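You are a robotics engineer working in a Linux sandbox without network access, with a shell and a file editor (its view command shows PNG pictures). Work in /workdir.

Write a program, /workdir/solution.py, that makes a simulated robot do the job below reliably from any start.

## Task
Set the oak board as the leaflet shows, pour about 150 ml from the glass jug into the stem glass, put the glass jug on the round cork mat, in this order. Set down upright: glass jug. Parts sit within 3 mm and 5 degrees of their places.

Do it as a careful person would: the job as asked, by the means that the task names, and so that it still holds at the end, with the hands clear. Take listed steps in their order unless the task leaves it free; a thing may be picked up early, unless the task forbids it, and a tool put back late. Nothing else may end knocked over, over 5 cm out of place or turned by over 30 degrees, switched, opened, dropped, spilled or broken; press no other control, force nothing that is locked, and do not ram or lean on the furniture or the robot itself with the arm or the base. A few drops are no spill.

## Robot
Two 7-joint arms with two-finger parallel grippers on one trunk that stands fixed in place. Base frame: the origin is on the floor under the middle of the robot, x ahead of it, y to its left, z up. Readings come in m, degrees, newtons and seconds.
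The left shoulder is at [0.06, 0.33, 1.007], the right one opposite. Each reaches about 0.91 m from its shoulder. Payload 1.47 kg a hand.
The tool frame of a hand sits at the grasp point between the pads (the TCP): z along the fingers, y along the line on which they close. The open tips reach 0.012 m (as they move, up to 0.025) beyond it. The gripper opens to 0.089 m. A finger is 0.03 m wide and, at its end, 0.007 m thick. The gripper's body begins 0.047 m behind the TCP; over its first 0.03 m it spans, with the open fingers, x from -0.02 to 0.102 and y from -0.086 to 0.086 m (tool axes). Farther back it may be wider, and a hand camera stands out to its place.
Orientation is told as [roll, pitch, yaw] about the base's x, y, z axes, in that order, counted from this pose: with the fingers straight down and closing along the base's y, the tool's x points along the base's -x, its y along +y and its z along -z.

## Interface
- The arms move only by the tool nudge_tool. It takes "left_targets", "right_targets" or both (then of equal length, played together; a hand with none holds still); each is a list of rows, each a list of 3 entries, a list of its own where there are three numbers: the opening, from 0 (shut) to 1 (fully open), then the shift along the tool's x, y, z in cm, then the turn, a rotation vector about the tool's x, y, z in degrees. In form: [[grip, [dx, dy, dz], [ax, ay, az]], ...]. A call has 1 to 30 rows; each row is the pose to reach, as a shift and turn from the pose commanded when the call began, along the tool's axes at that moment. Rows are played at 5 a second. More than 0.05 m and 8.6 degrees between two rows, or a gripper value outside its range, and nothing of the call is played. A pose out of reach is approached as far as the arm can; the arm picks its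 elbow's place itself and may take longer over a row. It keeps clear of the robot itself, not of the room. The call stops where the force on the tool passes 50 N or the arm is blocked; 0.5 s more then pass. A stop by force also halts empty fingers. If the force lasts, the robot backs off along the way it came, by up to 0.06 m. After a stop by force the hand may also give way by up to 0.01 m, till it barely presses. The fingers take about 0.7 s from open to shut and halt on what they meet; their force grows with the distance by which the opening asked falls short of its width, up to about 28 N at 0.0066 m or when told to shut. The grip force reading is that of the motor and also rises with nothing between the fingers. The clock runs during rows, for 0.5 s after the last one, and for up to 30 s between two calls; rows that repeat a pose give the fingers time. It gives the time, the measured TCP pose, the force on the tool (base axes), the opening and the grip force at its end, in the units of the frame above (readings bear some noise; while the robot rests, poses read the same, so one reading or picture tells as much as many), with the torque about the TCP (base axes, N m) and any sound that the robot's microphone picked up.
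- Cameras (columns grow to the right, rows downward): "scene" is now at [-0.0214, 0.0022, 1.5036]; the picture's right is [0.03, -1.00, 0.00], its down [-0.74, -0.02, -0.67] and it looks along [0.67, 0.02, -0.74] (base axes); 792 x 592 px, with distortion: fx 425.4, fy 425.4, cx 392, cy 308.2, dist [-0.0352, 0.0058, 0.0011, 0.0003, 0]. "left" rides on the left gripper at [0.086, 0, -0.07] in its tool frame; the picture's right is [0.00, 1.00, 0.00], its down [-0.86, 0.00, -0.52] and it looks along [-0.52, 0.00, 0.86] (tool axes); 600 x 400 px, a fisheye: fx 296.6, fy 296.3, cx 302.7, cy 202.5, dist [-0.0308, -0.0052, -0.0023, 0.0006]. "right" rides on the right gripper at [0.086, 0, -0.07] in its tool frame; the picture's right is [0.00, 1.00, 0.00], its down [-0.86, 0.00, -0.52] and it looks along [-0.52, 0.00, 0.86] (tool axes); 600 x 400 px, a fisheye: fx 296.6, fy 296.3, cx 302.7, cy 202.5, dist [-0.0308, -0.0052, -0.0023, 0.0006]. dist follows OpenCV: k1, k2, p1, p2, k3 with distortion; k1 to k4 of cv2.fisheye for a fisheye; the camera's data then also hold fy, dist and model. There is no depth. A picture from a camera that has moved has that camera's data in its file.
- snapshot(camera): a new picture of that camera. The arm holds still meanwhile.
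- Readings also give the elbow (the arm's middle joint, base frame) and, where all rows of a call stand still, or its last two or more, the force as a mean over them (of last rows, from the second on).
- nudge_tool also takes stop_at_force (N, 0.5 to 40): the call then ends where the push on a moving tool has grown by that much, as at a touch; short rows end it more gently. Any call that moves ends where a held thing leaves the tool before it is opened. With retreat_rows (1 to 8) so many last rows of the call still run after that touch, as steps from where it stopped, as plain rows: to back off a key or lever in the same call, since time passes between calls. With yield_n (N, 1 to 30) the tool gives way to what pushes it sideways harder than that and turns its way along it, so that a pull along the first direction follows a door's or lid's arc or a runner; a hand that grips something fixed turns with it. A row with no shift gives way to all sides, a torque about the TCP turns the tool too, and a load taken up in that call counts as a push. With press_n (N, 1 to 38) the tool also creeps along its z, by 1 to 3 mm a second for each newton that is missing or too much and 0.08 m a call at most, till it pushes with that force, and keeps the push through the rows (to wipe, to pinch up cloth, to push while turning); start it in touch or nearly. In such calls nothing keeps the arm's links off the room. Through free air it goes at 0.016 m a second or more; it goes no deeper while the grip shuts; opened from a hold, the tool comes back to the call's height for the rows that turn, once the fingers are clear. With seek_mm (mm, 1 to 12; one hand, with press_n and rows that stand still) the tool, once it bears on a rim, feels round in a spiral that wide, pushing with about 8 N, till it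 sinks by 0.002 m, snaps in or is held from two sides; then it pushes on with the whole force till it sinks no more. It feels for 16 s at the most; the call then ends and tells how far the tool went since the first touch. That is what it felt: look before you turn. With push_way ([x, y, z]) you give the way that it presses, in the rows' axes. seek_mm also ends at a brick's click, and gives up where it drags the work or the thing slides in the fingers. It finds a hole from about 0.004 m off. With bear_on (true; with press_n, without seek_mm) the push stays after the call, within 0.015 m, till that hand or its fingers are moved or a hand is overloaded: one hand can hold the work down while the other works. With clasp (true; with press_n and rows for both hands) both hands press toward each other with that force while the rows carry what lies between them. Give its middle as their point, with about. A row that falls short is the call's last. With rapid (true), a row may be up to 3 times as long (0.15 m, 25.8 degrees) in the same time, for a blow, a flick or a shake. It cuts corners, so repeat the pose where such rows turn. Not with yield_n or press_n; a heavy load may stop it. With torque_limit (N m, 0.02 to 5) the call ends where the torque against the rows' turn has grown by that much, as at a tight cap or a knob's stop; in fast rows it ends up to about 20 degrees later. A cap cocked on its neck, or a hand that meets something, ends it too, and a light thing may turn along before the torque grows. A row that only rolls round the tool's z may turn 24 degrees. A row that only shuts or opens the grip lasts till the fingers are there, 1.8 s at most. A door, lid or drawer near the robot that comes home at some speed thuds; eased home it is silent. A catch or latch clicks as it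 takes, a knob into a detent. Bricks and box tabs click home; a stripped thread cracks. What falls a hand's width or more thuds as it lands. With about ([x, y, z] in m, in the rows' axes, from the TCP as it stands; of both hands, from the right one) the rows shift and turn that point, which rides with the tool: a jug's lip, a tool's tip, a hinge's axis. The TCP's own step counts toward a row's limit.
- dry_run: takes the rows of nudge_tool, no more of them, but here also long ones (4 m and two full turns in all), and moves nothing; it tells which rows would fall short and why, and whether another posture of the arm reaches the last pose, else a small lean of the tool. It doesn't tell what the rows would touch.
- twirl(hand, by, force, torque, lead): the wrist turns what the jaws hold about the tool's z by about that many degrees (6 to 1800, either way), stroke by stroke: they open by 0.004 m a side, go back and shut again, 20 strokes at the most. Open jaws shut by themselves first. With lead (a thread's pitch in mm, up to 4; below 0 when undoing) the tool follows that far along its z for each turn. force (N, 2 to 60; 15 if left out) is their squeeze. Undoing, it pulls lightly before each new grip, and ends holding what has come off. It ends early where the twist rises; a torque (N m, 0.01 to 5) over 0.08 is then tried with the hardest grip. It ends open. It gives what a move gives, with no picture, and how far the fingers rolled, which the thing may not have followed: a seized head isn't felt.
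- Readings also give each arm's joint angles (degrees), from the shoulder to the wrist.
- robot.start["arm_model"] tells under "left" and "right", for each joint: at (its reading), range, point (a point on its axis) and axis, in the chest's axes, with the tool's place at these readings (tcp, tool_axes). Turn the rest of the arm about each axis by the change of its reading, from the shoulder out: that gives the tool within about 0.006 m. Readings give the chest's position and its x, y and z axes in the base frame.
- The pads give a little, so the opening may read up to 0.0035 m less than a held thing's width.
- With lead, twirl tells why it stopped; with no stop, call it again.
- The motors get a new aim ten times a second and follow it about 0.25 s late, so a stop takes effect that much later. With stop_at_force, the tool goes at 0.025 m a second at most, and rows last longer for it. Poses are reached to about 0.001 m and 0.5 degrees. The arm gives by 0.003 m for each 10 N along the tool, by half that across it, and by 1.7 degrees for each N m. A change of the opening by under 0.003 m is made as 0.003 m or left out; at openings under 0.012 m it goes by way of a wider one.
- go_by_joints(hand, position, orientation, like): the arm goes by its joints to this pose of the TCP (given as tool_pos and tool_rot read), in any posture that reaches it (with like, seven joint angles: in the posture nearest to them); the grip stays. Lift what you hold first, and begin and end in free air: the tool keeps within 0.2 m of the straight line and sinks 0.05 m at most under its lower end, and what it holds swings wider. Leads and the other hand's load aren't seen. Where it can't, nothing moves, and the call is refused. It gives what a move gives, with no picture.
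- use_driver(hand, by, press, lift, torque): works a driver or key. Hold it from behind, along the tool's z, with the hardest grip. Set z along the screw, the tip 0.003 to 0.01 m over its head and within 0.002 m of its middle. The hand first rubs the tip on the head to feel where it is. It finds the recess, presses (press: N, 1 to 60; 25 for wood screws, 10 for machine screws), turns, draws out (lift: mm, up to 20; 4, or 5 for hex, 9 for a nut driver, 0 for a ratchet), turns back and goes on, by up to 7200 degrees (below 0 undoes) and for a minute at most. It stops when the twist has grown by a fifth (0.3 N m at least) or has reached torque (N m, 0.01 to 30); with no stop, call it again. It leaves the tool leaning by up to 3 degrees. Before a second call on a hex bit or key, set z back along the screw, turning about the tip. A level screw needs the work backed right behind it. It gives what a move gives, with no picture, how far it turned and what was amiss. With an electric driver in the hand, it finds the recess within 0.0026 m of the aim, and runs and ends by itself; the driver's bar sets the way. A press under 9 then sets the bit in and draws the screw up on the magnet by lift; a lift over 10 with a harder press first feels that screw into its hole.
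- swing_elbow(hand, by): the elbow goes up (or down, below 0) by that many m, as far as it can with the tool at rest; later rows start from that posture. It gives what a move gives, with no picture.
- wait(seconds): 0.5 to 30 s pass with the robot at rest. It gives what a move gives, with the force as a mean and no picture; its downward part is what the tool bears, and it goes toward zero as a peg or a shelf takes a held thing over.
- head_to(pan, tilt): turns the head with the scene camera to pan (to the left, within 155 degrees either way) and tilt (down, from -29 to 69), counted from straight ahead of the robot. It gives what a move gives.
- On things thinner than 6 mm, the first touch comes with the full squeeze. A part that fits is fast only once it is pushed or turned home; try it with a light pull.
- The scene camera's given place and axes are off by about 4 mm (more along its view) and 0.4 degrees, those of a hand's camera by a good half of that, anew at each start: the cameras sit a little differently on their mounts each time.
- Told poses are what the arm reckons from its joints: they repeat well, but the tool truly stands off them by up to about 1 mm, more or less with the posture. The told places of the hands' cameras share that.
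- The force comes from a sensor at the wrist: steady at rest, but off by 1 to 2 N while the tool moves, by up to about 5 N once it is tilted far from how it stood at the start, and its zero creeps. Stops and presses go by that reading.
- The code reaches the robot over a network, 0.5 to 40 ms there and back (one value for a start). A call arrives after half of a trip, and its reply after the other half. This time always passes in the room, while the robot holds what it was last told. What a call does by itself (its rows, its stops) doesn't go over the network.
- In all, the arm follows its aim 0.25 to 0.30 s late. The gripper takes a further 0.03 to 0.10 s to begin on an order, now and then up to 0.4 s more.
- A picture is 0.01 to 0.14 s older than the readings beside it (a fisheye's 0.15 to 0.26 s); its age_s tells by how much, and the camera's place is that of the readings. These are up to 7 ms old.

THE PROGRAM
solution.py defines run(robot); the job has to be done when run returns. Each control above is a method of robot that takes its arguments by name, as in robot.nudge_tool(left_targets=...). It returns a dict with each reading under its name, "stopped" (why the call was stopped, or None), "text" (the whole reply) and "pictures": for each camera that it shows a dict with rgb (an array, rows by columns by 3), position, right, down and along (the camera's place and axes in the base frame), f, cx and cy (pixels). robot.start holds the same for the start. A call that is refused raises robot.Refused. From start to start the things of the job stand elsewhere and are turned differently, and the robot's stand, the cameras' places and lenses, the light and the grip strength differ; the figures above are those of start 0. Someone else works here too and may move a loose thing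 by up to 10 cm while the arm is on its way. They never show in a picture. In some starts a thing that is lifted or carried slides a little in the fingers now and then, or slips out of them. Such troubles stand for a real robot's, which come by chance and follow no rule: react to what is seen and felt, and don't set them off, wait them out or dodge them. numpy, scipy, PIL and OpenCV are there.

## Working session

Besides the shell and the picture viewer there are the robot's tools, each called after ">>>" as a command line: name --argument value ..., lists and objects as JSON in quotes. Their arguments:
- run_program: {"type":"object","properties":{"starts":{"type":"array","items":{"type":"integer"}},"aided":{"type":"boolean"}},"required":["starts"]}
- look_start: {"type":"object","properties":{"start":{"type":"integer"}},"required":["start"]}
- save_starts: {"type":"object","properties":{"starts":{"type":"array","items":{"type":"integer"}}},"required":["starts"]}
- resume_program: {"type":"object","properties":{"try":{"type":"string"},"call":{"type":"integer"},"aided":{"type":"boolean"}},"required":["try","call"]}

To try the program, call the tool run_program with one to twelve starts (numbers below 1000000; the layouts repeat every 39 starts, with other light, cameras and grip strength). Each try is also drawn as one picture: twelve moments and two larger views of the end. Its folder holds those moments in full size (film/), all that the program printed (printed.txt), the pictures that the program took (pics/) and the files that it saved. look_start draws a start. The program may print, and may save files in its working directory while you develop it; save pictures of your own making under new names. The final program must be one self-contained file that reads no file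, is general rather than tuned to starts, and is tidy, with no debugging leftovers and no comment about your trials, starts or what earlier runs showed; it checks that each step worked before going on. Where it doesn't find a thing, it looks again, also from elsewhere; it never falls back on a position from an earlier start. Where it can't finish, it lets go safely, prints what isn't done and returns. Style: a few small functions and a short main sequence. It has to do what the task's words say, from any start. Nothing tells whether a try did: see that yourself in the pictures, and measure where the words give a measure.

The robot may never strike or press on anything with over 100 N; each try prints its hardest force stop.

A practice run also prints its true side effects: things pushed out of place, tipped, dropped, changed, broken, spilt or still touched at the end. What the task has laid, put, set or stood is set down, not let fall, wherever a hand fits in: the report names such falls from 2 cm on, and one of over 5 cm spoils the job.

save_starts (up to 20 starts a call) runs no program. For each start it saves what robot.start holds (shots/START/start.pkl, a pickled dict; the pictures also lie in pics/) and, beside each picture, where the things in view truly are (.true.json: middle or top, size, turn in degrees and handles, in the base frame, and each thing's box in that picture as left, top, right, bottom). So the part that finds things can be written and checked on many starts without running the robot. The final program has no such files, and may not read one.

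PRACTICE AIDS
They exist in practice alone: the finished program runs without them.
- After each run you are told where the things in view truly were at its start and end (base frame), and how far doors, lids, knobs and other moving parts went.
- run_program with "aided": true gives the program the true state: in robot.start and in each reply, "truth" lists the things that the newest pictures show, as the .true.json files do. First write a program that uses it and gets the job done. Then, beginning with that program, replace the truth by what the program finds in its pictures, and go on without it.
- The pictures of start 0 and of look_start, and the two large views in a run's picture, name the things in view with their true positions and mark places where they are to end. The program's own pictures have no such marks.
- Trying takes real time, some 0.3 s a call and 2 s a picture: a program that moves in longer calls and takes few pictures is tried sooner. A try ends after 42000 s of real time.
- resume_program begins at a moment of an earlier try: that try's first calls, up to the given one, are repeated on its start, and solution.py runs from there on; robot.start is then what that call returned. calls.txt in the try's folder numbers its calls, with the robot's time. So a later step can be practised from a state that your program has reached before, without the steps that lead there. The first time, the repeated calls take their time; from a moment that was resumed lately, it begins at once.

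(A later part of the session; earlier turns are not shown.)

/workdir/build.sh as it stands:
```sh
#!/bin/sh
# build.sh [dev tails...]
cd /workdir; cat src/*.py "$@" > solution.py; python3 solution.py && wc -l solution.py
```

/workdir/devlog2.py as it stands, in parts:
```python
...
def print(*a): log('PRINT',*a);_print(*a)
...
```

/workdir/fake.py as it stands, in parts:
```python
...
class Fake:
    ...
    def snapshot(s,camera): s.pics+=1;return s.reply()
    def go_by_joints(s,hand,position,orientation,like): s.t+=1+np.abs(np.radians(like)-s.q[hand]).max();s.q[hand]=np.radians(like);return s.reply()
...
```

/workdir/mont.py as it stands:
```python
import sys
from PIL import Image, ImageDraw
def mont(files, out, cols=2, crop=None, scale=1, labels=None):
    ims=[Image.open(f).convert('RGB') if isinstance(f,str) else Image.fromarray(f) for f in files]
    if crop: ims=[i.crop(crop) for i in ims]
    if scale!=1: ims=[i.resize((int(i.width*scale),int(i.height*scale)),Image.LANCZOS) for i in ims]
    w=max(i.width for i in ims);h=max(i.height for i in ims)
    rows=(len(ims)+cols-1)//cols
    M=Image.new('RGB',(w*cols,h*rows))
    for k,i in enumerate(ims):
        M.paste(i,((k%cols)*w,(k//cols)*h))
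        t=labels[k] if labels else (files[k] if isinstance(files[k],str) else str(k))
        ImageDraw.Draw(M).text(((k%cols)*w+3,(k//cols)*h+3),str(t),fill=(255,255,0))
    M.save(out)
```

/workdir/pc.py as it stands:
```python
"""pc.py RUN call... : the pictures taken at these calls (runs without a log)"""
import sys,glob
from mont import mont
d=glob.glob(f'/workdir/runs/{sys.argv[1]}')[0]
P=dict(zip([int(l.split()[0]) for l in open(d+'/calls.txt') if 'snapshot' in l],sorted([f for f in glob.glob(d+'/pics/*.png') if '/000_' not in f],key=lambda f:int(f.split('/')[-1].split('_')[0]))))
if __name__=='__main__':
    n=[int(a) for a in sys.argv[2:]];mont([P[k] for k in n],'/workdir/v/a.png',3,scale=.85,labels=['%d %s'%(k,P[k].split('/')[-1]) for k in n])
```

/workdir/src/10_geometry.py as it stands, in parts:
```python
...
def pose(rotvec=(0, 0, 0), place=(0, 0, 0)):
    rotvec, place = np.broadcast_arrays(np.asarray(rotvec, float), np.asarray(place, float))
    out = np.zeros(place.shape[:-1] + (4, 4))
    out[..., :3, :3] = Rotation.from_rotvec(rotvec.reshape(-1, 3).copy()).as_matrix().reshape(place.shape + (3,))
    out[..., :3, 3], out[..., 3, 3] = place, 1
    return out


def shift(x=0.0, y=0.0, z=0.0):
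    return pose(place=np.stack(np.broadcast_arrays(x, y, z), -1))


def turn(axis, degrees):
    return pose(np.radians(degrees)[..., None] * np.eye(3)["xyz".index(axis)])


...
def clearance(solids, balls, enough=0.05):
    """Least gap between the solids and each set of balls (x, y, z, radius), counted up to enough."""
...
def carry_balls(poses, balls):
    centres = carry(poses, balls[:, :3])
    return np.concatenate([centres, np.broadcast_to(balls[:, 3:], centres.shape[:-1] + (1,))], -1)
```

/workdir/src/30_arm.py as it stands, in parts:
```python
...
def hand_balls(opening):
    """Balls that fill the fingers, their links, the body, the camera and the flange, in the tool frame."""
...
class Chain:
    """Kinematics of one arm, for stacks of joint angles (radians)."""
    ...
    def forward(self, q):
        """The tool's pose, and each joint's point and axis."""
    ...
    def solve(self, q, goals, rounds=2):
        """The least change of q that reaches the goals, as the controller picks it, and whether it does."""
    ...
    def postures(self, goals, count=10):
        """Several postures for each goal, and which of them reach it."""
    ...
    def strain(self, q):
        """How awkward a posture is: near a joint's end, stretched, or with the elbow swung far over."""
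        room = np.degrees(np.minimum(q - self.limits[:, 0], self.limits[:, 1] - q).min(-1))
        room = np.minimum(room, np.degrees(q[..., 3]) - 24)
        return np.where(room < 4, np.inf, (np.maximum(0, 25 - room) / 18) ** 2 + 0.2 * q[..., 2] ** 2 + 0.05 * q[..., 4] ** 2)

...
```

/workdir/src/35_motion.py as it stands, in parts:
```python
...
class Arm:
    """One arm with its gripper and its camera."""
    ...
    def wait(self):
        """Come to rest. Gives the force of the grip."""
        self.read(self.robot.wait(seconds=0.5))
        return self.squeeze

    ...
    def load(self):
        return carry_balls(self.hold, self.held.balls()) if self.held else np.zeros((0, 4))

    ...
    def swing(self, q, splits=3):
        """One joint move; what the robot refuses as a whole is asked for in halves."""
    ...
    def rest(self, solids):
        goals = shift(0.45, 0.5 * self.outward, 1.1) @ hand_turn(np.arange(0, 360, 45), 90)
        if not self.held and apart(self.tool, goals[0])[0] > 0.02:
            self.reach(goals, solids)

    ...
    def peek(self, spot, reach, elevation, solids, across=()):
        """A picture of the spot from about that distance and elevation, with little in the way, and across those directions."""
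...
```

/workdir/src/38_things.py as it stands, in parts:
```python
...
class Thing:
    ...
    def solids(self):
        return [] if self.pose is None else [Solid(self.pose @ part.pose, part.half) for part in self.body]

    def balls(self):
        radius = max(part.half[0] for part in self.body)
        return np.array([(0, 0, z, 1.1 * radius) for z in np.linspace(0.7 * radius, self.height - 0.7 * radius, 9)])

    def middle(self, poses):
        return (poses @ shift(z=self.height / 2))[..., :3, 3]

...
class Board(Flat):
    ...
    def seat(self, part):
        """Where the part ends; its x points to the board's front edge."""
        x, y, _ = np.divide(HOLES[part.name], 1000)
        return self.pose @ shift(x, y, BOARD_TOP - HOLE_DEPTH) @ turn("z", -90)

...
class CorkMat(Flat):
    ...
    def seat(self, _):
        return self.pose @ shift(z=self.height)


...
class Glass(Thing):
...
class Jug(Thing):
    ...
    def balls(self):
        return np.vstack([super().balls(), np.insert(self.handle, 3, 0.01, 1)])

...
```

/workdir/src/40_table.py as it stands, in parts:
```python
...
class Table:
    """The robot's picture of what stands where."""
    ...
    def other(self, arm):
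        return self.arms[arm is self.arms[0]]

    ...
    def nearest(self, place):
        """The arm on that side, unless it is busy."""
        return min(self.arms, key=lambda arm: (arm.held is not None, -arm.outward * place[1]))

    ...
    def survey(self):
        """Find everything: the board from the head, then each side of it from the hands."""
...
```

View /workdir/runs/054_start490/film.png

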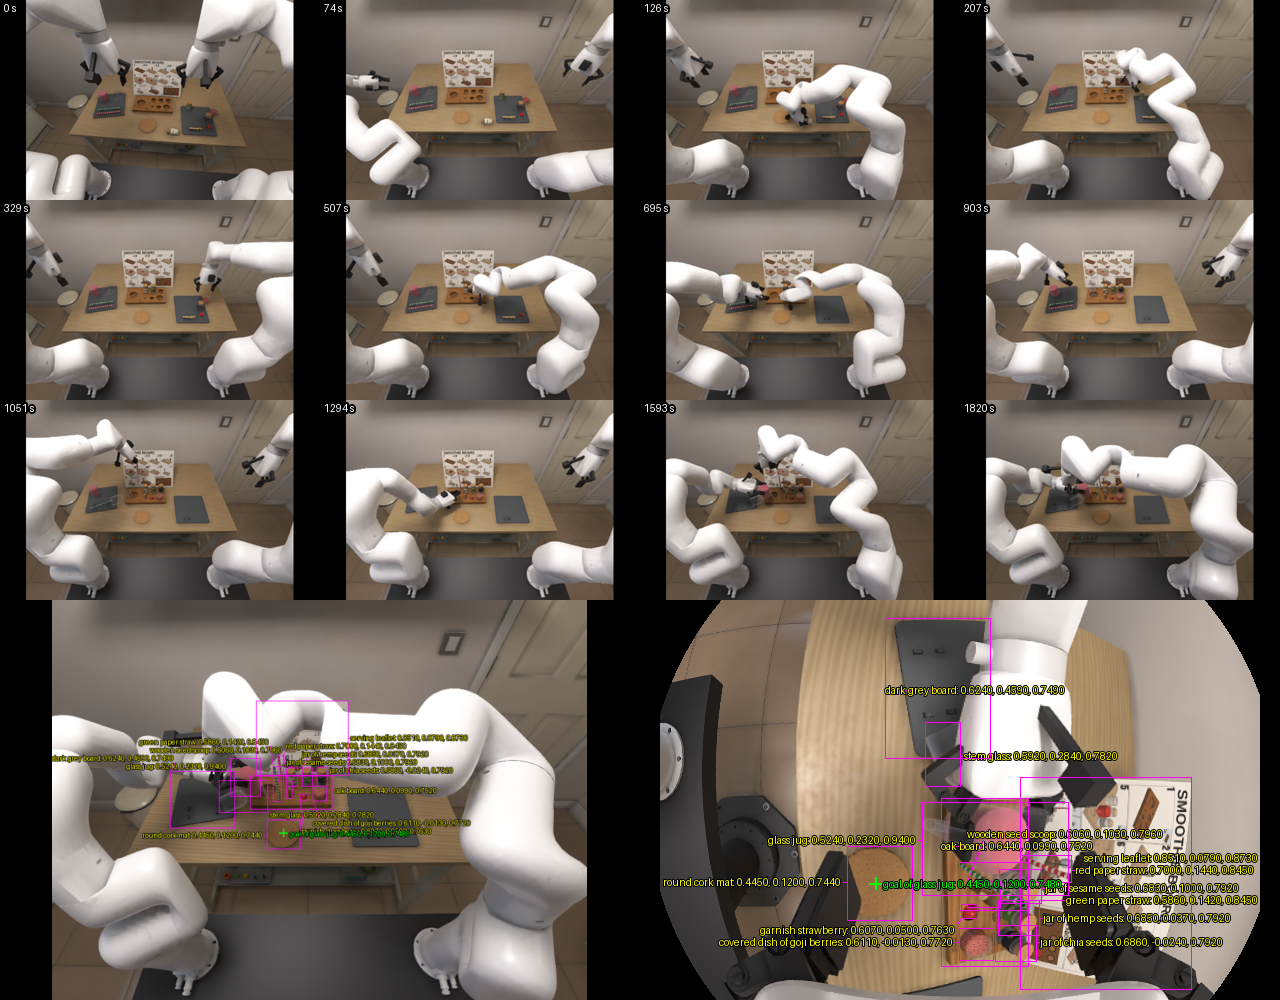

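```bash
cd /workdir && python3 pc.py 054_start490 502 520 542 545 548 551 555 559 565 570 573 576
```

```text
(no output)
```

View /workdir/v/a.png

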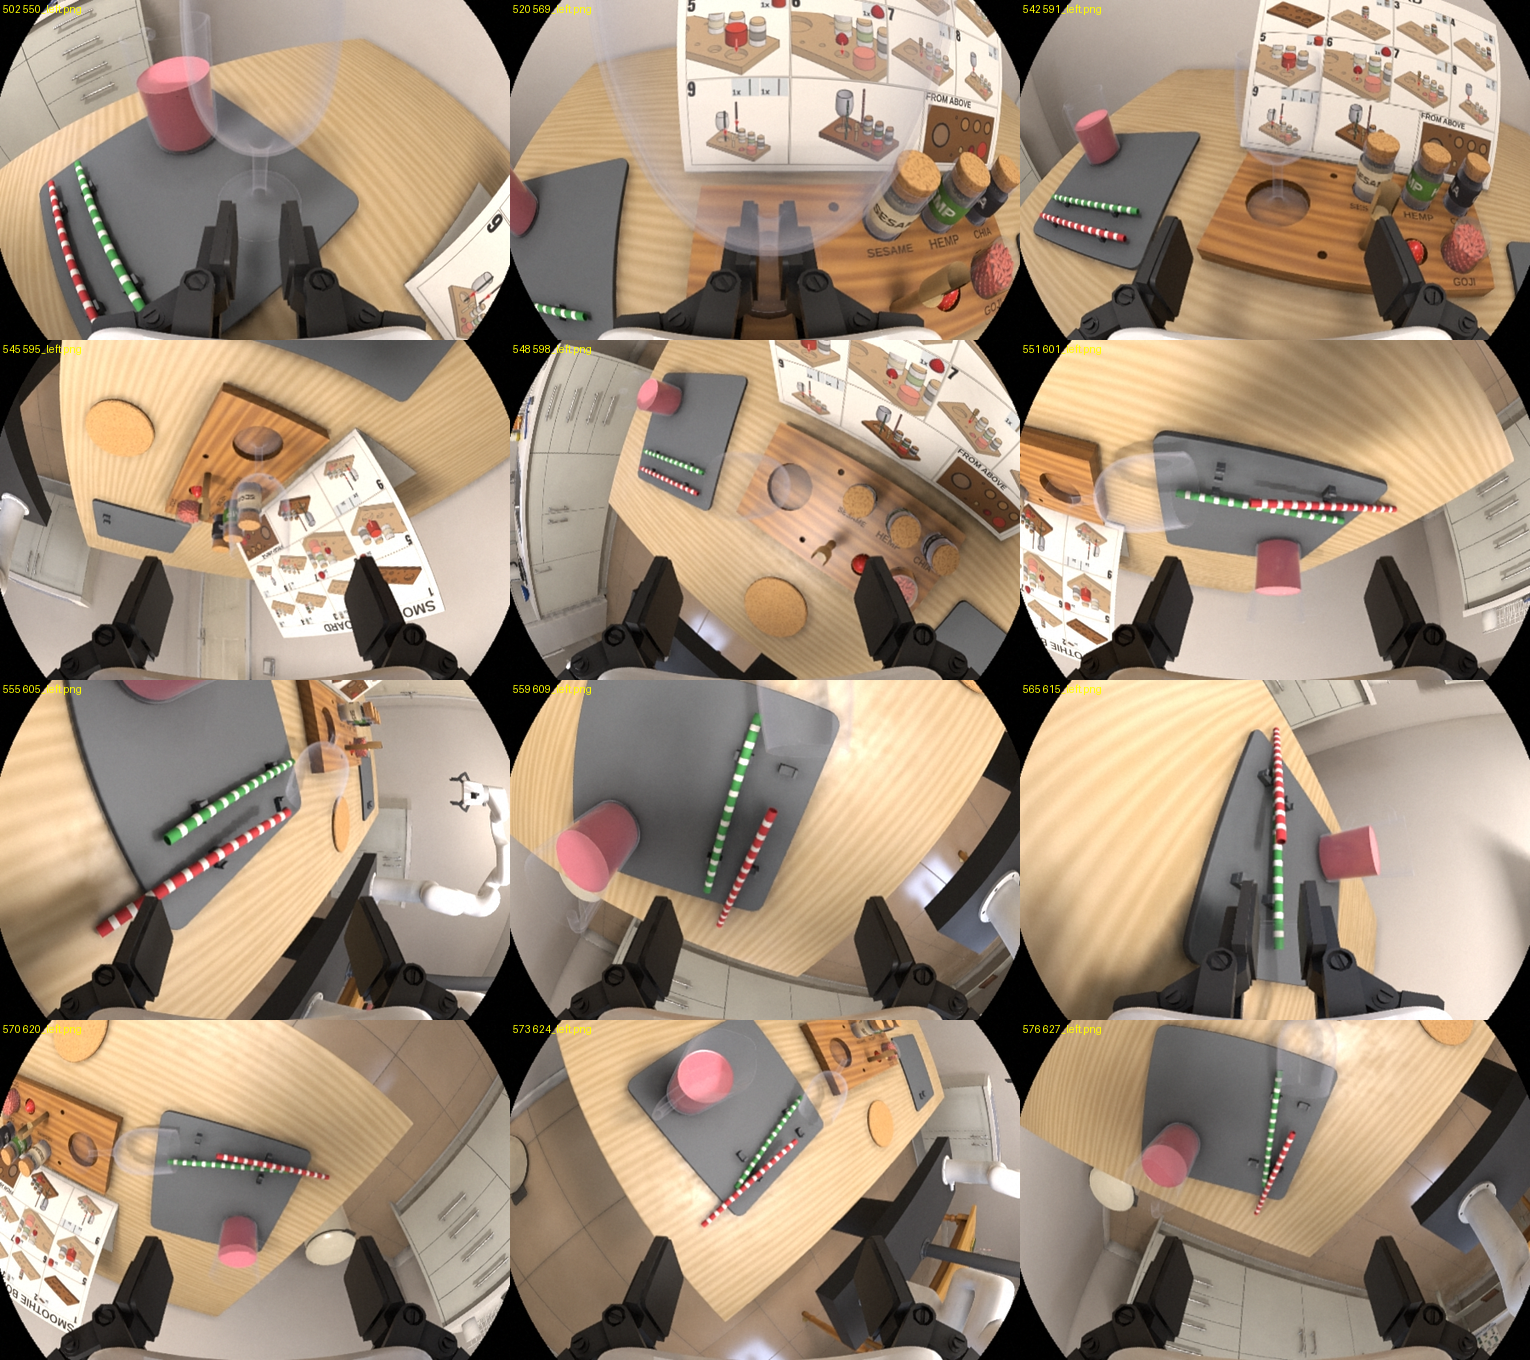

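```bash
cd /workdir; cat > solution.py <<'E'
def run(robot):
    r = robot.start
    print(r["text"][:300])
    r = robot.wait(seconds=0.5)
    print(r["left_joint angles"], r["left_tool_pos"], r["left_tool_rot"], r["left_elbow"], r["left_width"])
E
sed -n 540,552p runs/054_start490/calls.txt | tr '\n' ';'
```

```text
540 896.9 s go_by_joints;541 897.9 s wait;542 898.0 s snapshot;543 902.5 s go_by_joints;544 903.6 s wait;545 903.6 s snapshot;546 907.1 s go_by_joints;547 908.1 s wait;548 908.2 s snapshot;549 914.0 s go_by_joints;550 915.0 s wait;551 915.1 s snapshot;552 918.0 s go_by_joints;
```

>>> resume_program --try "054_start490" --call 549

```text
start 490: the program ran to its end; ended at 915 s after 1 calls; force stops 0; side effects: none; picture: runs/055_start490/film.png
truly, at the start (base frame, m): oak board middle [0.644, 0.099, 0.752], turned -89.0 degrees; stem glass middle [0.694, 0.412, 0.833], turned -79.0 degrees; jar of sesame seeds middle [0.398, -0.066, 0.76], turned 177.0 degrees; jar of hemp seeds middle [0.614, -0.188, 0.79], turned -155.0 degrees; jar of chia seeds middle [0.507, -0.307, 0.79], turned -13.0 degrees; covered dish of goji berries middle [0.586, -0.384, 0.767], turned -9.0 degrees; garnish strawberry middle [0.453, -0.319, 0.761], turned -94.0 degrees; wooden seed scoop middle [0.43, -0.221, 0.762], turned 89.0 degrees; red paper straw middle [0.525, 0.439, 0.759], turned 11.0 degrees; green paper straw middle [0.564, 0.447, 0.759], turned 11.0 degrees; glass jug middle [0.668, 0.544, 0.808], turned 11.0 degrees; round cork mat top [0.445, 0.12, 0.748], turned -111.0 degrees
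truly, at the end (base frame, m): oak board middle [0.644, 0.099, 0.752], turned -89.0 degrees; stem glass middle [0.585, 0.288, 0.782], turned -147.0 degrees; jar of sesame seeds middle [0.683, 0.1, 0.792], turned 164.0 degrees; jar of hemp seeds middle [0.685, 0.037, 0.792], turned -92.0 degrees; jar of chia seeds middle [0.686, -0.024, 0.792], turned -105.0 degrees; covered dish of goji berries middle [0.611, -0.013, 0.772], turned 174.0 degrees; garnish strawberry middle [0.607, 0.05, 0.763], turned 134.0 degrees; wooden seed scoop middle [0.606, 0.103, 0.796], turned -89.0 degrees; red paper straw middle [0.52, 0.509, 0.761], turned -14.0 degrees; green paper straw middle [0.564, 0.447, 0.759], turned 11.0 degrees; glass jug middle [0.668, 0.544, 0.808], turned 11.0 degrees; round cork mat top [0.445, 0.12, 0.748], turned -111.0 degrees; dark grey board middle [0.624, 0.459, 0.749], turned -79.0 degrees; round cork mat middle [0.445, 0.12, 0.744], turned -111.0 degrees; dark grey board middle [0.519, -0.25, 0.749], turned -90.0 degrees
time: 914.0
left_tool_pos: [0.4532, 0.3985, 0.8745]
left_tool_rot: [-0.1, -29.8, 30.1]
left_force: [0.2, 0.0, -0.1]
left_ft_torque: [0.01, 0.03, 0.01]
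left_width: 0.0887
left_finger_force: 0.1
left_joint angles: [-13.4, -16.2, 0.7, 160.2, -48.5, 11.0, -116.8]
left_elbow: [0.03, 0.3219, 1.3032]
right
[-13.4, -16.2, 0.7, 160.2, -48.5, 11.0, -116.8] [0.4532, 0.3984, 0.8745] [-0.2, -29.8, 30.1] [0.03, 0.3219, 1.3032] 0.0887
```

>>> resume_program --try "054_start490" --call 548

```text
start 490: the program ran to its end; ended at 909 s after 1 calls; force stops 0; side effects: none; picture: runs/056_start490/film.png
truly, at the start (base frame, m): oak board middle [0.644, 0.099, 0.752], turned -89.0 degrees; stem glass middle [0.694, 0.412, 0.833], turned -79.0 degrees; jar of sesame seeds middle [0.398, -0.066, 0.76], turned 177.0 degrees; jar of hemp seeds middle [0.614, -0.188, 0.79], turned -155.0 degrees; jar of chia seeds middle [0.507, -0.307, 0.79], turned -13.0 degrees; covered dish of goji berries middle [0.586, -0.384, 0.767], turned -9.0 degrees; garnish strawberry middle [0.453, -0.319, 0.761], turned -94.0 degrees; wooden seed scoop middle [0.43, -0.221, 0.762], turned 89.0 degrees; red paper straw middle [0.525, 0.439, 0.759], turned 11.0 degrees; green paper straw middle [0.564, 0.447, 0.759], turned 11.0 degrees; glass jug middle [0.668, 0.544, 0.808], turned 11.0 degrees; round cork mat top [0.445, 0.12, 0.748], turned -111.0 degrees
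truly, at the end (base frame, m): oak board middle [0.644, 0.099, 0.752], turned -89.0 degrees; stem glass middle [0.644, 0.199, 0.835], turned -137.0 degrees; jar of sesame seeds middle [0.683, 0.1, 0.792], turned 164.0 degrees; jar of hemp seeds middle [0.685, 0.037, 0.792], turned -92.0 degrees; jar of chia seeds middle [0.686, -0.025, 0.792], turned -105.0 degrees; covered dish of goji berries middle [0.611, -0.013, 0.772], turned 174.0 degrees; garnish strawberry middle [0.607, 0.05, 0.763], turned 134.0 degrees; wooden seed scoop middle [0.606, 0.103, 0.796], turned -89.0 degrees; red paper straw middle [0.525, 0.439, 0.759], turned 11.0 degrees; green paper straw middle [0.564, 0.447, 0.759], turned 11.0 degrees; glass jug middle [0.668, 0.544, 0.808], turned 11.0 degrees; round cork mat top [0.445, 0.12, 0.748], turned -111.0 degrees; serving leaflet middle [0.851, 0.079, 0.873], turned -89.0 degrees; round cork mat middle [0.445, 0.12, 0.744], turned -111.0 degrees; dark grey board middle [0.519, -0.25, 0.749], turned -90.0 degrees
taken
[51.7, 42.7, -32.9, 58.6, -12.9, 88.5, 50.6] [0.6445, 0.1017, 1.0194] [-27.3, 22.6, -161.2] [0.226, 0.1659, 1.1919] 0.0887
```

```bash
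cd /workdir && cat > k490.py <<'E'
from lib import *
S=pickle.load(open('shots/22/start.pkl','rb'));c=Chain(S,'left')
q0=np.radians([51.7,42.7,-32.9,58.6,-12.9,88.5,50.6]);q1=np.radians([-13.4,-16.2,.7,160.2,-48.5,11,-116.8])
g=Glass('glass');g.pose=shift(.644,.199,.75)
for s in np.linspace(0,1,15):
    q=q0+(q1-q0)*s;T=c.forward(q)[0];B=np.concatenate([c.balls(q),carry_balls(T,hand_balls(.089))])
    d=np.array([clearance(g.solids(),b[None]) for b in B])
    print('%.2f'%s,T[:3,3],'gap %.0f'%(1000*d.min()),'ball',d.argmin()-6,B[d.argmin()])
E
python3 k490.py
```

```text
0.00 [0.645 0.102 1.02 ] gap 50 ball -6 [0.121 0.252 1.115 0.09 ]
0.07 [0.661 0.153 1.012] gap 50 ball -6 [0.122 0.263 1.122 0.09 ]
0.14 [0.67  0.202 1.004] gap 46 ball 0 [0.665 0.165 0.969 0.004]
0.21 [0.672 0.246 0.994] gap 36 ball 0 [0.657 0.212 0.96  0.004]
0.29 [0.668 0.286 0.983] gap 33 ball 1 [0.657 0.251 0.951 0.004]
0.36 [0.66  0.32  0.973] gap 46 ball 12 [0.625 0.256 0.977 0.017]
0.43 [0.647 0.348 0.962] gap 50 ball -6 [0.1   0.312 1.147 0.09 ]
0.50 [0.631 0.371 0.952] gap 50 ball -6 [0.092 0.319 1.15  0.09 ]
0.57 [0.612 0.388 0.942] gap 50 ball -6 [0.082 0.324 1.152 0.09 ]
0.64 [0.59  0.4   0.932] gap 50 ball -6 [0.072 0.328 1.153 0.09 ]
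0.71 [0.566 0.407 0.922] gap 50 ball -6 [0.061 0.33  1.153 0.09 ]
0.79 [0.541 0.41  0.911] gap 50 ball -6 [0.051 0.33  1.153 0.09 ]
0.86 [0.513 0.41  0.9  ] gap 50 ball -6 [0.04  0.329 1.152 0.09 ]
0.93 [0.484 0.405 0.888] gap 50 ball -6 [0.03  0.325 1.15  0.09 ]
1.00 [0.453 0.398 0.874] gap 50 ball -6 [0.02  0.321 1.148 0.09 ]
```

```bash
cd /workdir && ls runs/055_start490/film runs/056_start490/film | tr '\n' ' '; cat > solution.py <<'E'
def run(robot):
    r = robot.go_by_joints(hand="left", position=[0.4532, 0.3984, 0.8745], orientation=[-0.2, -29.8, 30.1], like=[-13.4, -16.2, 0.7, 160.2, -48.5, 11.0, -116.8])
    print(r["time"] - robot.start["time"] if "time" in robot.start else r["time"], r["stopped"])
    print([l for l in r["text"].split("\n") if not l.startswith(("right", "chest"))])
E
```

```text
runs/055_start490/film: 00_0s.png 01_26s.png 02_93s.png 03_119s.png 04_175s.png 05_221s.png 06_311s.png 07_384s.png 08_534s.png 09_659s.png 10_857s.png 11_915s.png  runs/056_start490/film: 00_0s.png 01_26s.png 02_93s.png 03_119s.png 04_175s.png 05_221s.png 06_311s.png 07_384s.png 08_534s.png 09_659s.png 10_857s.png 11_909s.png 
```

>>> resume_program --try "054_start490" --call 548

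```text
start 490: the program ran to its end; ended at 913 s after 1 calls; force stops 0; side effects: none; picture: runs/057_start490/film.png
truly, at the start (base frame, m): oak board middle [0.644, 0.099, 0.752], turned -89.0 degrees; stem glass middle [0.694, 0.412, 0.833], turned -79.0 degrees; jar of sesame seeds middle [0.398, -0.066, 0.76], turned 177.0 degrees; jar of hemp seeds middle [0.614, -0.188, 0.79], turned -155.0 degrees; jar of chia seeds middle [0.507, -0.307, 0.79], turned -13.0 degrees; covered dish of goji berries middle [0.586, -0.384, 0.767], turned -9.0 degrees; garnish strawberry middle [0.453, -0.319, 0.761], turned -94.0 degrees; wooden seed scoop middle [0.43, -0.221, 0.762], turned 89.0 degrees; red paper straw middle [0.525, 0.439, 0.759], turned 11.0 degrees; green paper straw middle [0.564, 0.447, 0.759], turned 11.0 degrees; glass jug middle [0.668, 0.544, 0.808], turned 11.0 degrees; round cork mat top [0.445, 0.12, 0.748], turned -111.0 degrees
truly, at the end (base frame, m): oak board middle [0.644, 0.099, 0.752], turned -89.0 degrees; stem glass middle [0.644, 0.199, 0.835], turned -137.0 degrees; jar of sesame seeds middle [0.683, 0.1, 0.792], turned 164.0 degrees; jar of hemp seeds middle [0.685, 0.037, 0.792], turned -92.0 degrees; jar of chia seeds middle [0.686, -0.025, 0.792], turned -105.0 degrees; covered dish of goji berries middle [0.611, -0.013, 0.772], turned 174.0 degrees; garnish strawberry middle [0.607, 0.05, 0.763], turned 134.0 degrees; wooden seed scoop middle [0.606, 0.103, 0.796], turned -89.0 degrees; red paper straw middle [0.525, 0.439, 0.759], turned 11.0 degrees; green paper straw middle [0.564, 0.447, 0.759], turned 11.0 degrees; glass jug middle [0.668, 0.544, 0.808], turned 11.0 degrees; round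 cork mat top [0.445, 0.12, 0.748], turned -111.0 degrees; dark grey board middle [0.624, 0.459, 0.749], turned -79.0 degrees; round cork mat middle [0.445, 0.12, 0.744], turned -111.0 degrees; dark grey board middle [0.519, -0.25, 0.749], turned -90.0 degrees
4.7999999999999545 None
['time: 913.0', 'left_tool_pos: [0.453, 0.3984, 0.8742]', 'left_tool_rot: [0.1, -29.9, 29.9]', 'left_force: [0.4, -0.1, -0.2]', 'left_ft_torque: [0.02, 0.06, 0.03]', 'left_width: 0.0887', 'left_finger_force: 0.0', 'left_joint angles: [-12.4, -16.1, -0.5, 160.0, -49.9, 11.2, -115.7]', 'left_elbow: [0.03, 0.3241, 1.303]', 'head pan, tilt: [0.0, 51.9]']
```

>>> save_starts --starts '[490]'

```text
shots/490: start.pkl, pics/000_scene.true.json, pics/000_right.true.json, pics/000_left.true.json
```

```bash
cd /workdir && cat > k490b.py <<'E'
from lib import *
S=pickle.load(open('shots/490/start.pkl','rb'));c=Chain(S,'left')
q0=np.radians([51.7,42.7,-32.9,58.6,-12.9,88.5,50.6]);q1=np.radians([-13.4,-16.2,.7,160.2,-48.5,11,-116.8])
g=Glass('glass');g.pose=shift(.644,.199,.75)
G=shift(.4532,.3985,.8745)@pose(Rotation.from_euler('xyz',[0,-30,30],degrees=True).as_rotvec())@turn('y',180)
Q,ok=c.postures(G[None],4)
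def gap(a,b):
    q=a+(b-a)*np.linspace(0,1,100)[:,None];B=np.concatenate([c.balls(q),carry_balls(c.forward(q)[0],hand_balls(.089))],-2)
    return 1000*clearance(g.solids(),B).min()
for q,o in zip(Q[0],ok[0]): print(np.degrees(q).round(1),o,'strain %.2f'%c.strain(q),'gap %.0f'%gap(q0,q))
print(gap(q0,q1),np.degrees(c.limits).round().tolist())
E
python3 k490b.py
```

```text
[  -0.3  -16.1  -13.   159.   -57.3   13.8 -110.3] True strain 0.09 gap 45
[ -15.4  -16.2    2.7  160.3  -48.1   10.6 -116.9] True strain 0.09 gap 30
[  30.6  -20.8  -43.4  157.   -71.    23.  -101.1] True strain 0.19 gap 50
[ -21.1  -16.6    9.   160.9  -43.4    9.4 -120.5] True strain 0.11 gap 24
31.219818295245926 [[-175.0, 175.0], [-116.0, 118.0], [-175.0, 175.0], [-3.0, 181.0], [-175.0, 175.0], [-95.0, 178.0], [-175.0, 175.0]]
```

```bash
cd /workdir && cat > probe490.py <<'E'


# ---- dev: how near does a joint move really pass the glass?
import pickle
np.set_printoptions(precision=1, suppress=True, linewidth=200)
def run(robot):
    first = pickle.load(open('/workdir/shots/490/start.pkl', 'rb'))
    class R:
        start, Refused = first, robot.Refused
        def __getattr__(s, n): return getattr(robot, n)
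    arm = Arm(R(), 'left'); arm.wait(); c = arm.chain
    g = Glass('glass'); g.pose = shift(.644, .199, .75)
    def gap(a, b):
        q = a + (b - a) * np.linspace(0, 1, 100)[:, None]
        return 1000 * clearance(g.solids(), carry_balls(c.forward(q)[0], hand_balls(.089)), 0.1).min()
    def up(q, dz): return c.solve(q, shift(z=dz) @ c.forward(q)[0], 8)[0]
    def stands():
        t = [x for x in robot.snapshot(camera='scene')['truth'] if 'stem' in x['name']]
        return np.round(1000 * np.array(t[0]['centre'])) if t else None
    q0, q1 = arm.q, np.radians([-15.4, -16.2, 2.7, 160.3, -48.1, 10.6, -116.9])
    for dz, legs in PASSES:
        if dz or arm.q is not q0:
            arm.swing(up(q0, 0.12)); arm.swing(up(q0, dz)); arm.wait()
        a, b = arm.q, up(q1, dz); t0 = robot.wait(seconds=0.5)['time']
        for k in range(1, legs + 1): arm.swing(a + (b - a) * k / legs)
        t1 = robot.wait(seconds=0.5)['time']; e = arm.q
        arm.swing(up(arm.q, 0.14)); s = stands()
        print('dz', dz, 'legs', legs, 'gap %.0f %.0f' % (gap(a, b), gap(a, e)), '%.1fs' % (t1 - t0), np.degrees(e), s)
        if s is not None and s[2] < 830: break
PASSES = [(0, 1), (-0.005, 1), (-0.01, 1), (-0.015, 1), (-0.02, 1), (-0.025, 1), (-0.03, 1)]
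E
grep -n -A8 "^def clearance" src/10_geometry.py; ./build.sh probe490.py
```

```text
103:def clearance(solids, balls, enough=0.05):
104-    """Least gap between the solids and each set of balls (x, y, z, radius), counted up to enough."""
105-    flat = balls.reshape(-1, 4)
106-    gap = np.full(len(flat), enough)
107-    for solid in solids:
108-        offset = flat[:, :3] - solid.pose[:3, 3]
109-        near = np.einsum("ij,ij->i", offset, offset) < (norm(solid.half) + flat[:, 3] + enough) ** 2
110-        gap[near] = np.minimum(gap[near], distance(solid, flat[near, :3]) - flat[near, 3])
111-    return gap.reshape(balls.shape[:-1]).min(-1)
1703 solution.py
```

>>> resume_program --try "054_start490" --call 548 --aided true

```text
start 490: the program ran to its end; ended at 918 s after 6 calls; force stops 0; side effects: serve straw red on the floor; picture: runs/059_start490/film.png
truly, at the start (base frame, m): oak board middle [0.644, 0.099, 0.752], turned -89.0 degrees; stem glass middle [0.694, 0.412, 0.833], turned -79.0 degrees; jar of sesame seeds middle [0.398, -0.066, 0.76], turned 177.0 degrees; jar of hemp seeds middle [0.614, -0.188, 0.79], turned -155.0 degrees; jar of chia seeds middle [0.507, -0.307, 0.79], turned -13.0 degrees; covered dish of goji berries middle [0.586, -0.384, 0.767], turned -9.0 degrees; garnish strawberry middle [0.453, -0.319, 0.761], turned -94.0 degrees; wooden seed scoop middle [0.43, -0.221, 0.762], turned 89.0 degrees; red paper straw middle [0.525, 0.439, 0.759], turned 11.0 degrees; green paper straw middle [0.564, 0.447, 0.759], turned 11.0 degrees; glass jug middle [0.668, 0.544, 0.808], turned 11.0 degrees; round cork mat top [0.445, 0.12, 0.748], turned -111.0 degrees
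truly, at the end (base frame, m): oak board middle [0.644, 0.099, 0.752], turned -89.0 degrees; stem glass middle [0.573, 0.275, 0.782], turned -138.0 degrees; jar of sesame seeds middle [0.683, 0.1, 0.792], turned 164.0 degrees; jar of hemp seeds middle [0.685, 0.037, 0.792], turned -92.0 degrees; jar of chia seeds middle [0.686, -0.025, 0.792], turned -105.0 degrees; covered dish of goji berries middle [0.611, -0.013, 0.772], turned 174.0 degrees; garnish strawberry middle [0.607, 0.05, 0.763], turned 134.0 degrees; wooden seed scoop middle [0.606, 0.103, 0.796], turned -89.0 degrees; red paper straw middle [-0.048, 1.054, 0.004], turned 28.0 degrees; green paper straw middle [0.564, 0.447, 0.759], turned 11.0 degrees; glass jug middle [0.668, 0.544, 0.808], turned 11.0 degrees; round cork mat top [0.445, 0.12, 0.748], turned -111.0 degrees; dark grey board middle [0.623, 0.459, 0.749], turned -79.0 degrees; round cork mat middle [0.445, 0.12, 0.744], turned -111.0 degrees; dark grey board middle [0.519, -0.25, 0.749], turned -90.0 degrees
dz 0 legs 1 gap 30 32 5.9s [ -14.3  -16.2    1.4  160.2  -49.8   10.6 -115.4] [573. 275. 782.]
```

```bash
cd /workdir; ls runs/054_start490/film runs/001*/film runs/002*/film 2>/dev/null | tr '\n' ' ' | cut -c1-900; echo; for t in 74 126 207 329 507 695; do awk -v t=$t '($2>t-1.5&&$2<t+1.5){printf "%s:%s:%s ",$1,$2,substr($4,1,4)}' runs/054_start490/calls.txt; echo; done
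cat > probe_j.py <<'E'


# ---- dev: log of joint moves
import pickle
_M = []
def run(robot):
    class R:
        start, Refused = robot.start, robot.Refused
        def __getattr__(s, n): return getattr(robot, n)
        def go_by_joints(s, **k):
            a = robot.wait(seconds=0.5)
            try: r = robot.go_by_joints(**k)
            except robot.Refused as e: _M.append((k, a[k['hand'] + '_joint angles'], None, 0, str(e))); raise
            _M.append((k, a[k['hand'] + '_joint angles'], r[k['hand'] + '_joint angles'], r['time'] - a['time'], r['text'])); return r
    table = Table(R())
    table.survey()
    dice = np.random.default_rng(1)
    Arm.look = lambda a: None
    try:
        for i in range(110):
            thing = table.loose[dice.integers(len(table.loose))]
            spot = thing.middle(thing.pose if i % 2 or thing is table.jug else table.board.seat(thing))
            arm = table.nearest(spot); table.rest(table.other(arm))
            try: arm.peek(spot, 0.22 + thing.height / 2, dice.choice([35, 65]), table.solids(arm), [dice.normal(size=3), arm.tool[:3, 2]])
            except Trouble as e: print(e)
    finally:
        pickle.dump(_M, open('moves.pkl', 'wb'))
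E
./build.sh probe_j.py
```

```text
runs/054_start490/film: 00_0s.png 01_74s.png 02_126s.png 03_207s.png 04_329s.png 05_507s.png 06_695s.png 07_903s.png 08_1051s.png 09_1294s.png 10_1593s.png 11_1820s.png 

30:73.4:go_b 31:74.4:wait 32:74.4:snap 
59:125.4:wait 60:126.5:wait 
109:206.3:go_b 110:207.3:wait 111:207.4:snap 
183:329.0:go_b 184:330.0:wait 
295:506.1:go_b 296:507.2:wait 297:507.2:snap 
425:693.6:snap 426:693.6:snap 427:694.7:nudg 428:695.7:wait 
1700 solution.py
```

>>> run_program --starts '[490]' --aided true

```text
start 490: the program ran to its end; ended at 930 s after 586 calls; force stops 0; side effects: none; picture: runs/060_start490/film.png
truly, at the start (base frame, m): oak board middle [0.644, 0.099, 0.752], turned -89.0 degrees; stem glass middle [0.694, 0.412, 0.833], turned -79.0 degrees; jar of sesame seeds middle [0.398, -0.066, 0.76], turned 177.0 degrees; jar of hemp seeds middle [0.614, -0.188, 0.79], turned -155.0 degrees; jar of chia seeds middle [0.507, -0.307, 0.79], turned -13.0 degrees; covered dish of goji berries middle [0.586, -0.384, 0.767], turned -9.0 degrees; garnish strawberry middle [0.453, -0.319, 0.761], turned -94.0 degrees; wooden seed scoop middle [0.43, -0.221, 0.762], turned 89.0 degrees; red paper straw middle [0.525, 0.439, 0.759], turned 11.0 degrees; green paper straw middle [0.564, 0.447, 0.759], turned 11.0 degrees; glass jug middle [0.668, 0.544, 0.808], turned 11.0 degrees; round cork mat top [0.445, 0.12, 0.748], turned -111.0 degrees
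truly, at the end (base frame, m): oak board middle [0.644, 0.099, 0.752], turned -89.0 degrees; stem glass middle [0.694, 0.412, 0.833], turned -79.0 degrees; jar of sesame seeds middle [0.398, -0.066, 0.76], turned 177.0 degrees; jar of hemp seeds middle [0.614, -0.188, 0.79], turned -155.0 degrees; jar of chia seeds middle [0.507, -0.307, 0.79], turned -13.0 degrees; covered dish of goji berries middle [0.586, -0.384, 0.767], turned -9.0 degrees; garnish strawberry middle [0.453, -0.319, 0.761], turned -94.0 degrees; wooden seed scoop middle [0.43, -0.221, 0.762], turned 89.0 degrees; red paper straw middle [0.525, 0.439, 0.759], turned 11.0 degrees; green paper straw middle [0.564, 0.447, 0.759], turned 11.0 degrees; glass jug middle [0.668, 0.544, 0.808], turned 11.0 degrees; round cork mat top [0.445, 0.12, 0.748], turned -111.0 degrees; dark grey board middle [0.624, 0.459, 0.749], turned -79.0 degrees; serving leaflet middle [0.851, 0.079, 0.873], turned -89.0 degrees; dark grey board middle [0.52, -0.25, 0.749], turned -90.0 degrees
```

```bash
cd /workdir && ls && wc -l src/*.py && cat build.sh
```

```text
__pycache__
an.py
an2.py
base0.py
build.sh
cal1.py
cal2.py
cal3.py
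cal4.py
cam.py
chk.py
collect.py
collect2.py
dbg.py
det.py
dev1.py
devlog.py
devlog2.py
e1.py
e2.py
ed.py
exp1.py
exp2.py
exp3.py
exp4.py
exp5.py
exp6.py
fake.py
film.py
final_048.py
final_053.py
final_054.py
fl.py
fs.py
g1.py
g2.py
g3.py
g363.py
g4.py
g5.py
g6.py
g7.py
g8.py
g9.py
gl.py
handle_test.py
holds.py
j2.py
j382.py
jg.py
k490.py
k490b.py
kin.py
last.py
lean.py
lg.sh
lib.py
lv.py
lv2.py
meas.py
meas2.py
mont.py
o.py
only.py
ortho.py
pc.py
pics
pr.py
probe490.py
probe_j.py
pv.py
pv2.py
q.py
res382.py
runs
s448.py
s448b.py
sc.py
seq.py
sg.sh
shots
show.py
sl.py
sm.sh
sol_exp2.py
solution.py
spin.py
spin2.py
src
src_bak1
src_bak10
src_bak11
src_bak2
src_bak3
src_bak4
src_bak5
src_bak6
src_bak7
src_bak8
src_bak9
st.py
start0
t.out
t.py
t2.py
td.py
tr.sh
tt.py
v
w2.py
w3.py
wt.py
wv.py
wz.py
  120 src/10_geometry.py
  140 src/20_vision.py
  125 src/22_shapes.py
  101 src/30_arm.py
  204 src/35_motion.py
  298 src/38_things.py
  238 src/40_table.py
  137 src/50_plan.py
  310 src/60_job.py
 1673 total
#!/bin/sh
# build.sh [dev tails...]
cd /workdir; cat src/*.py "$@" > solution.py; python3 solution.py && wc -l solution.py
```

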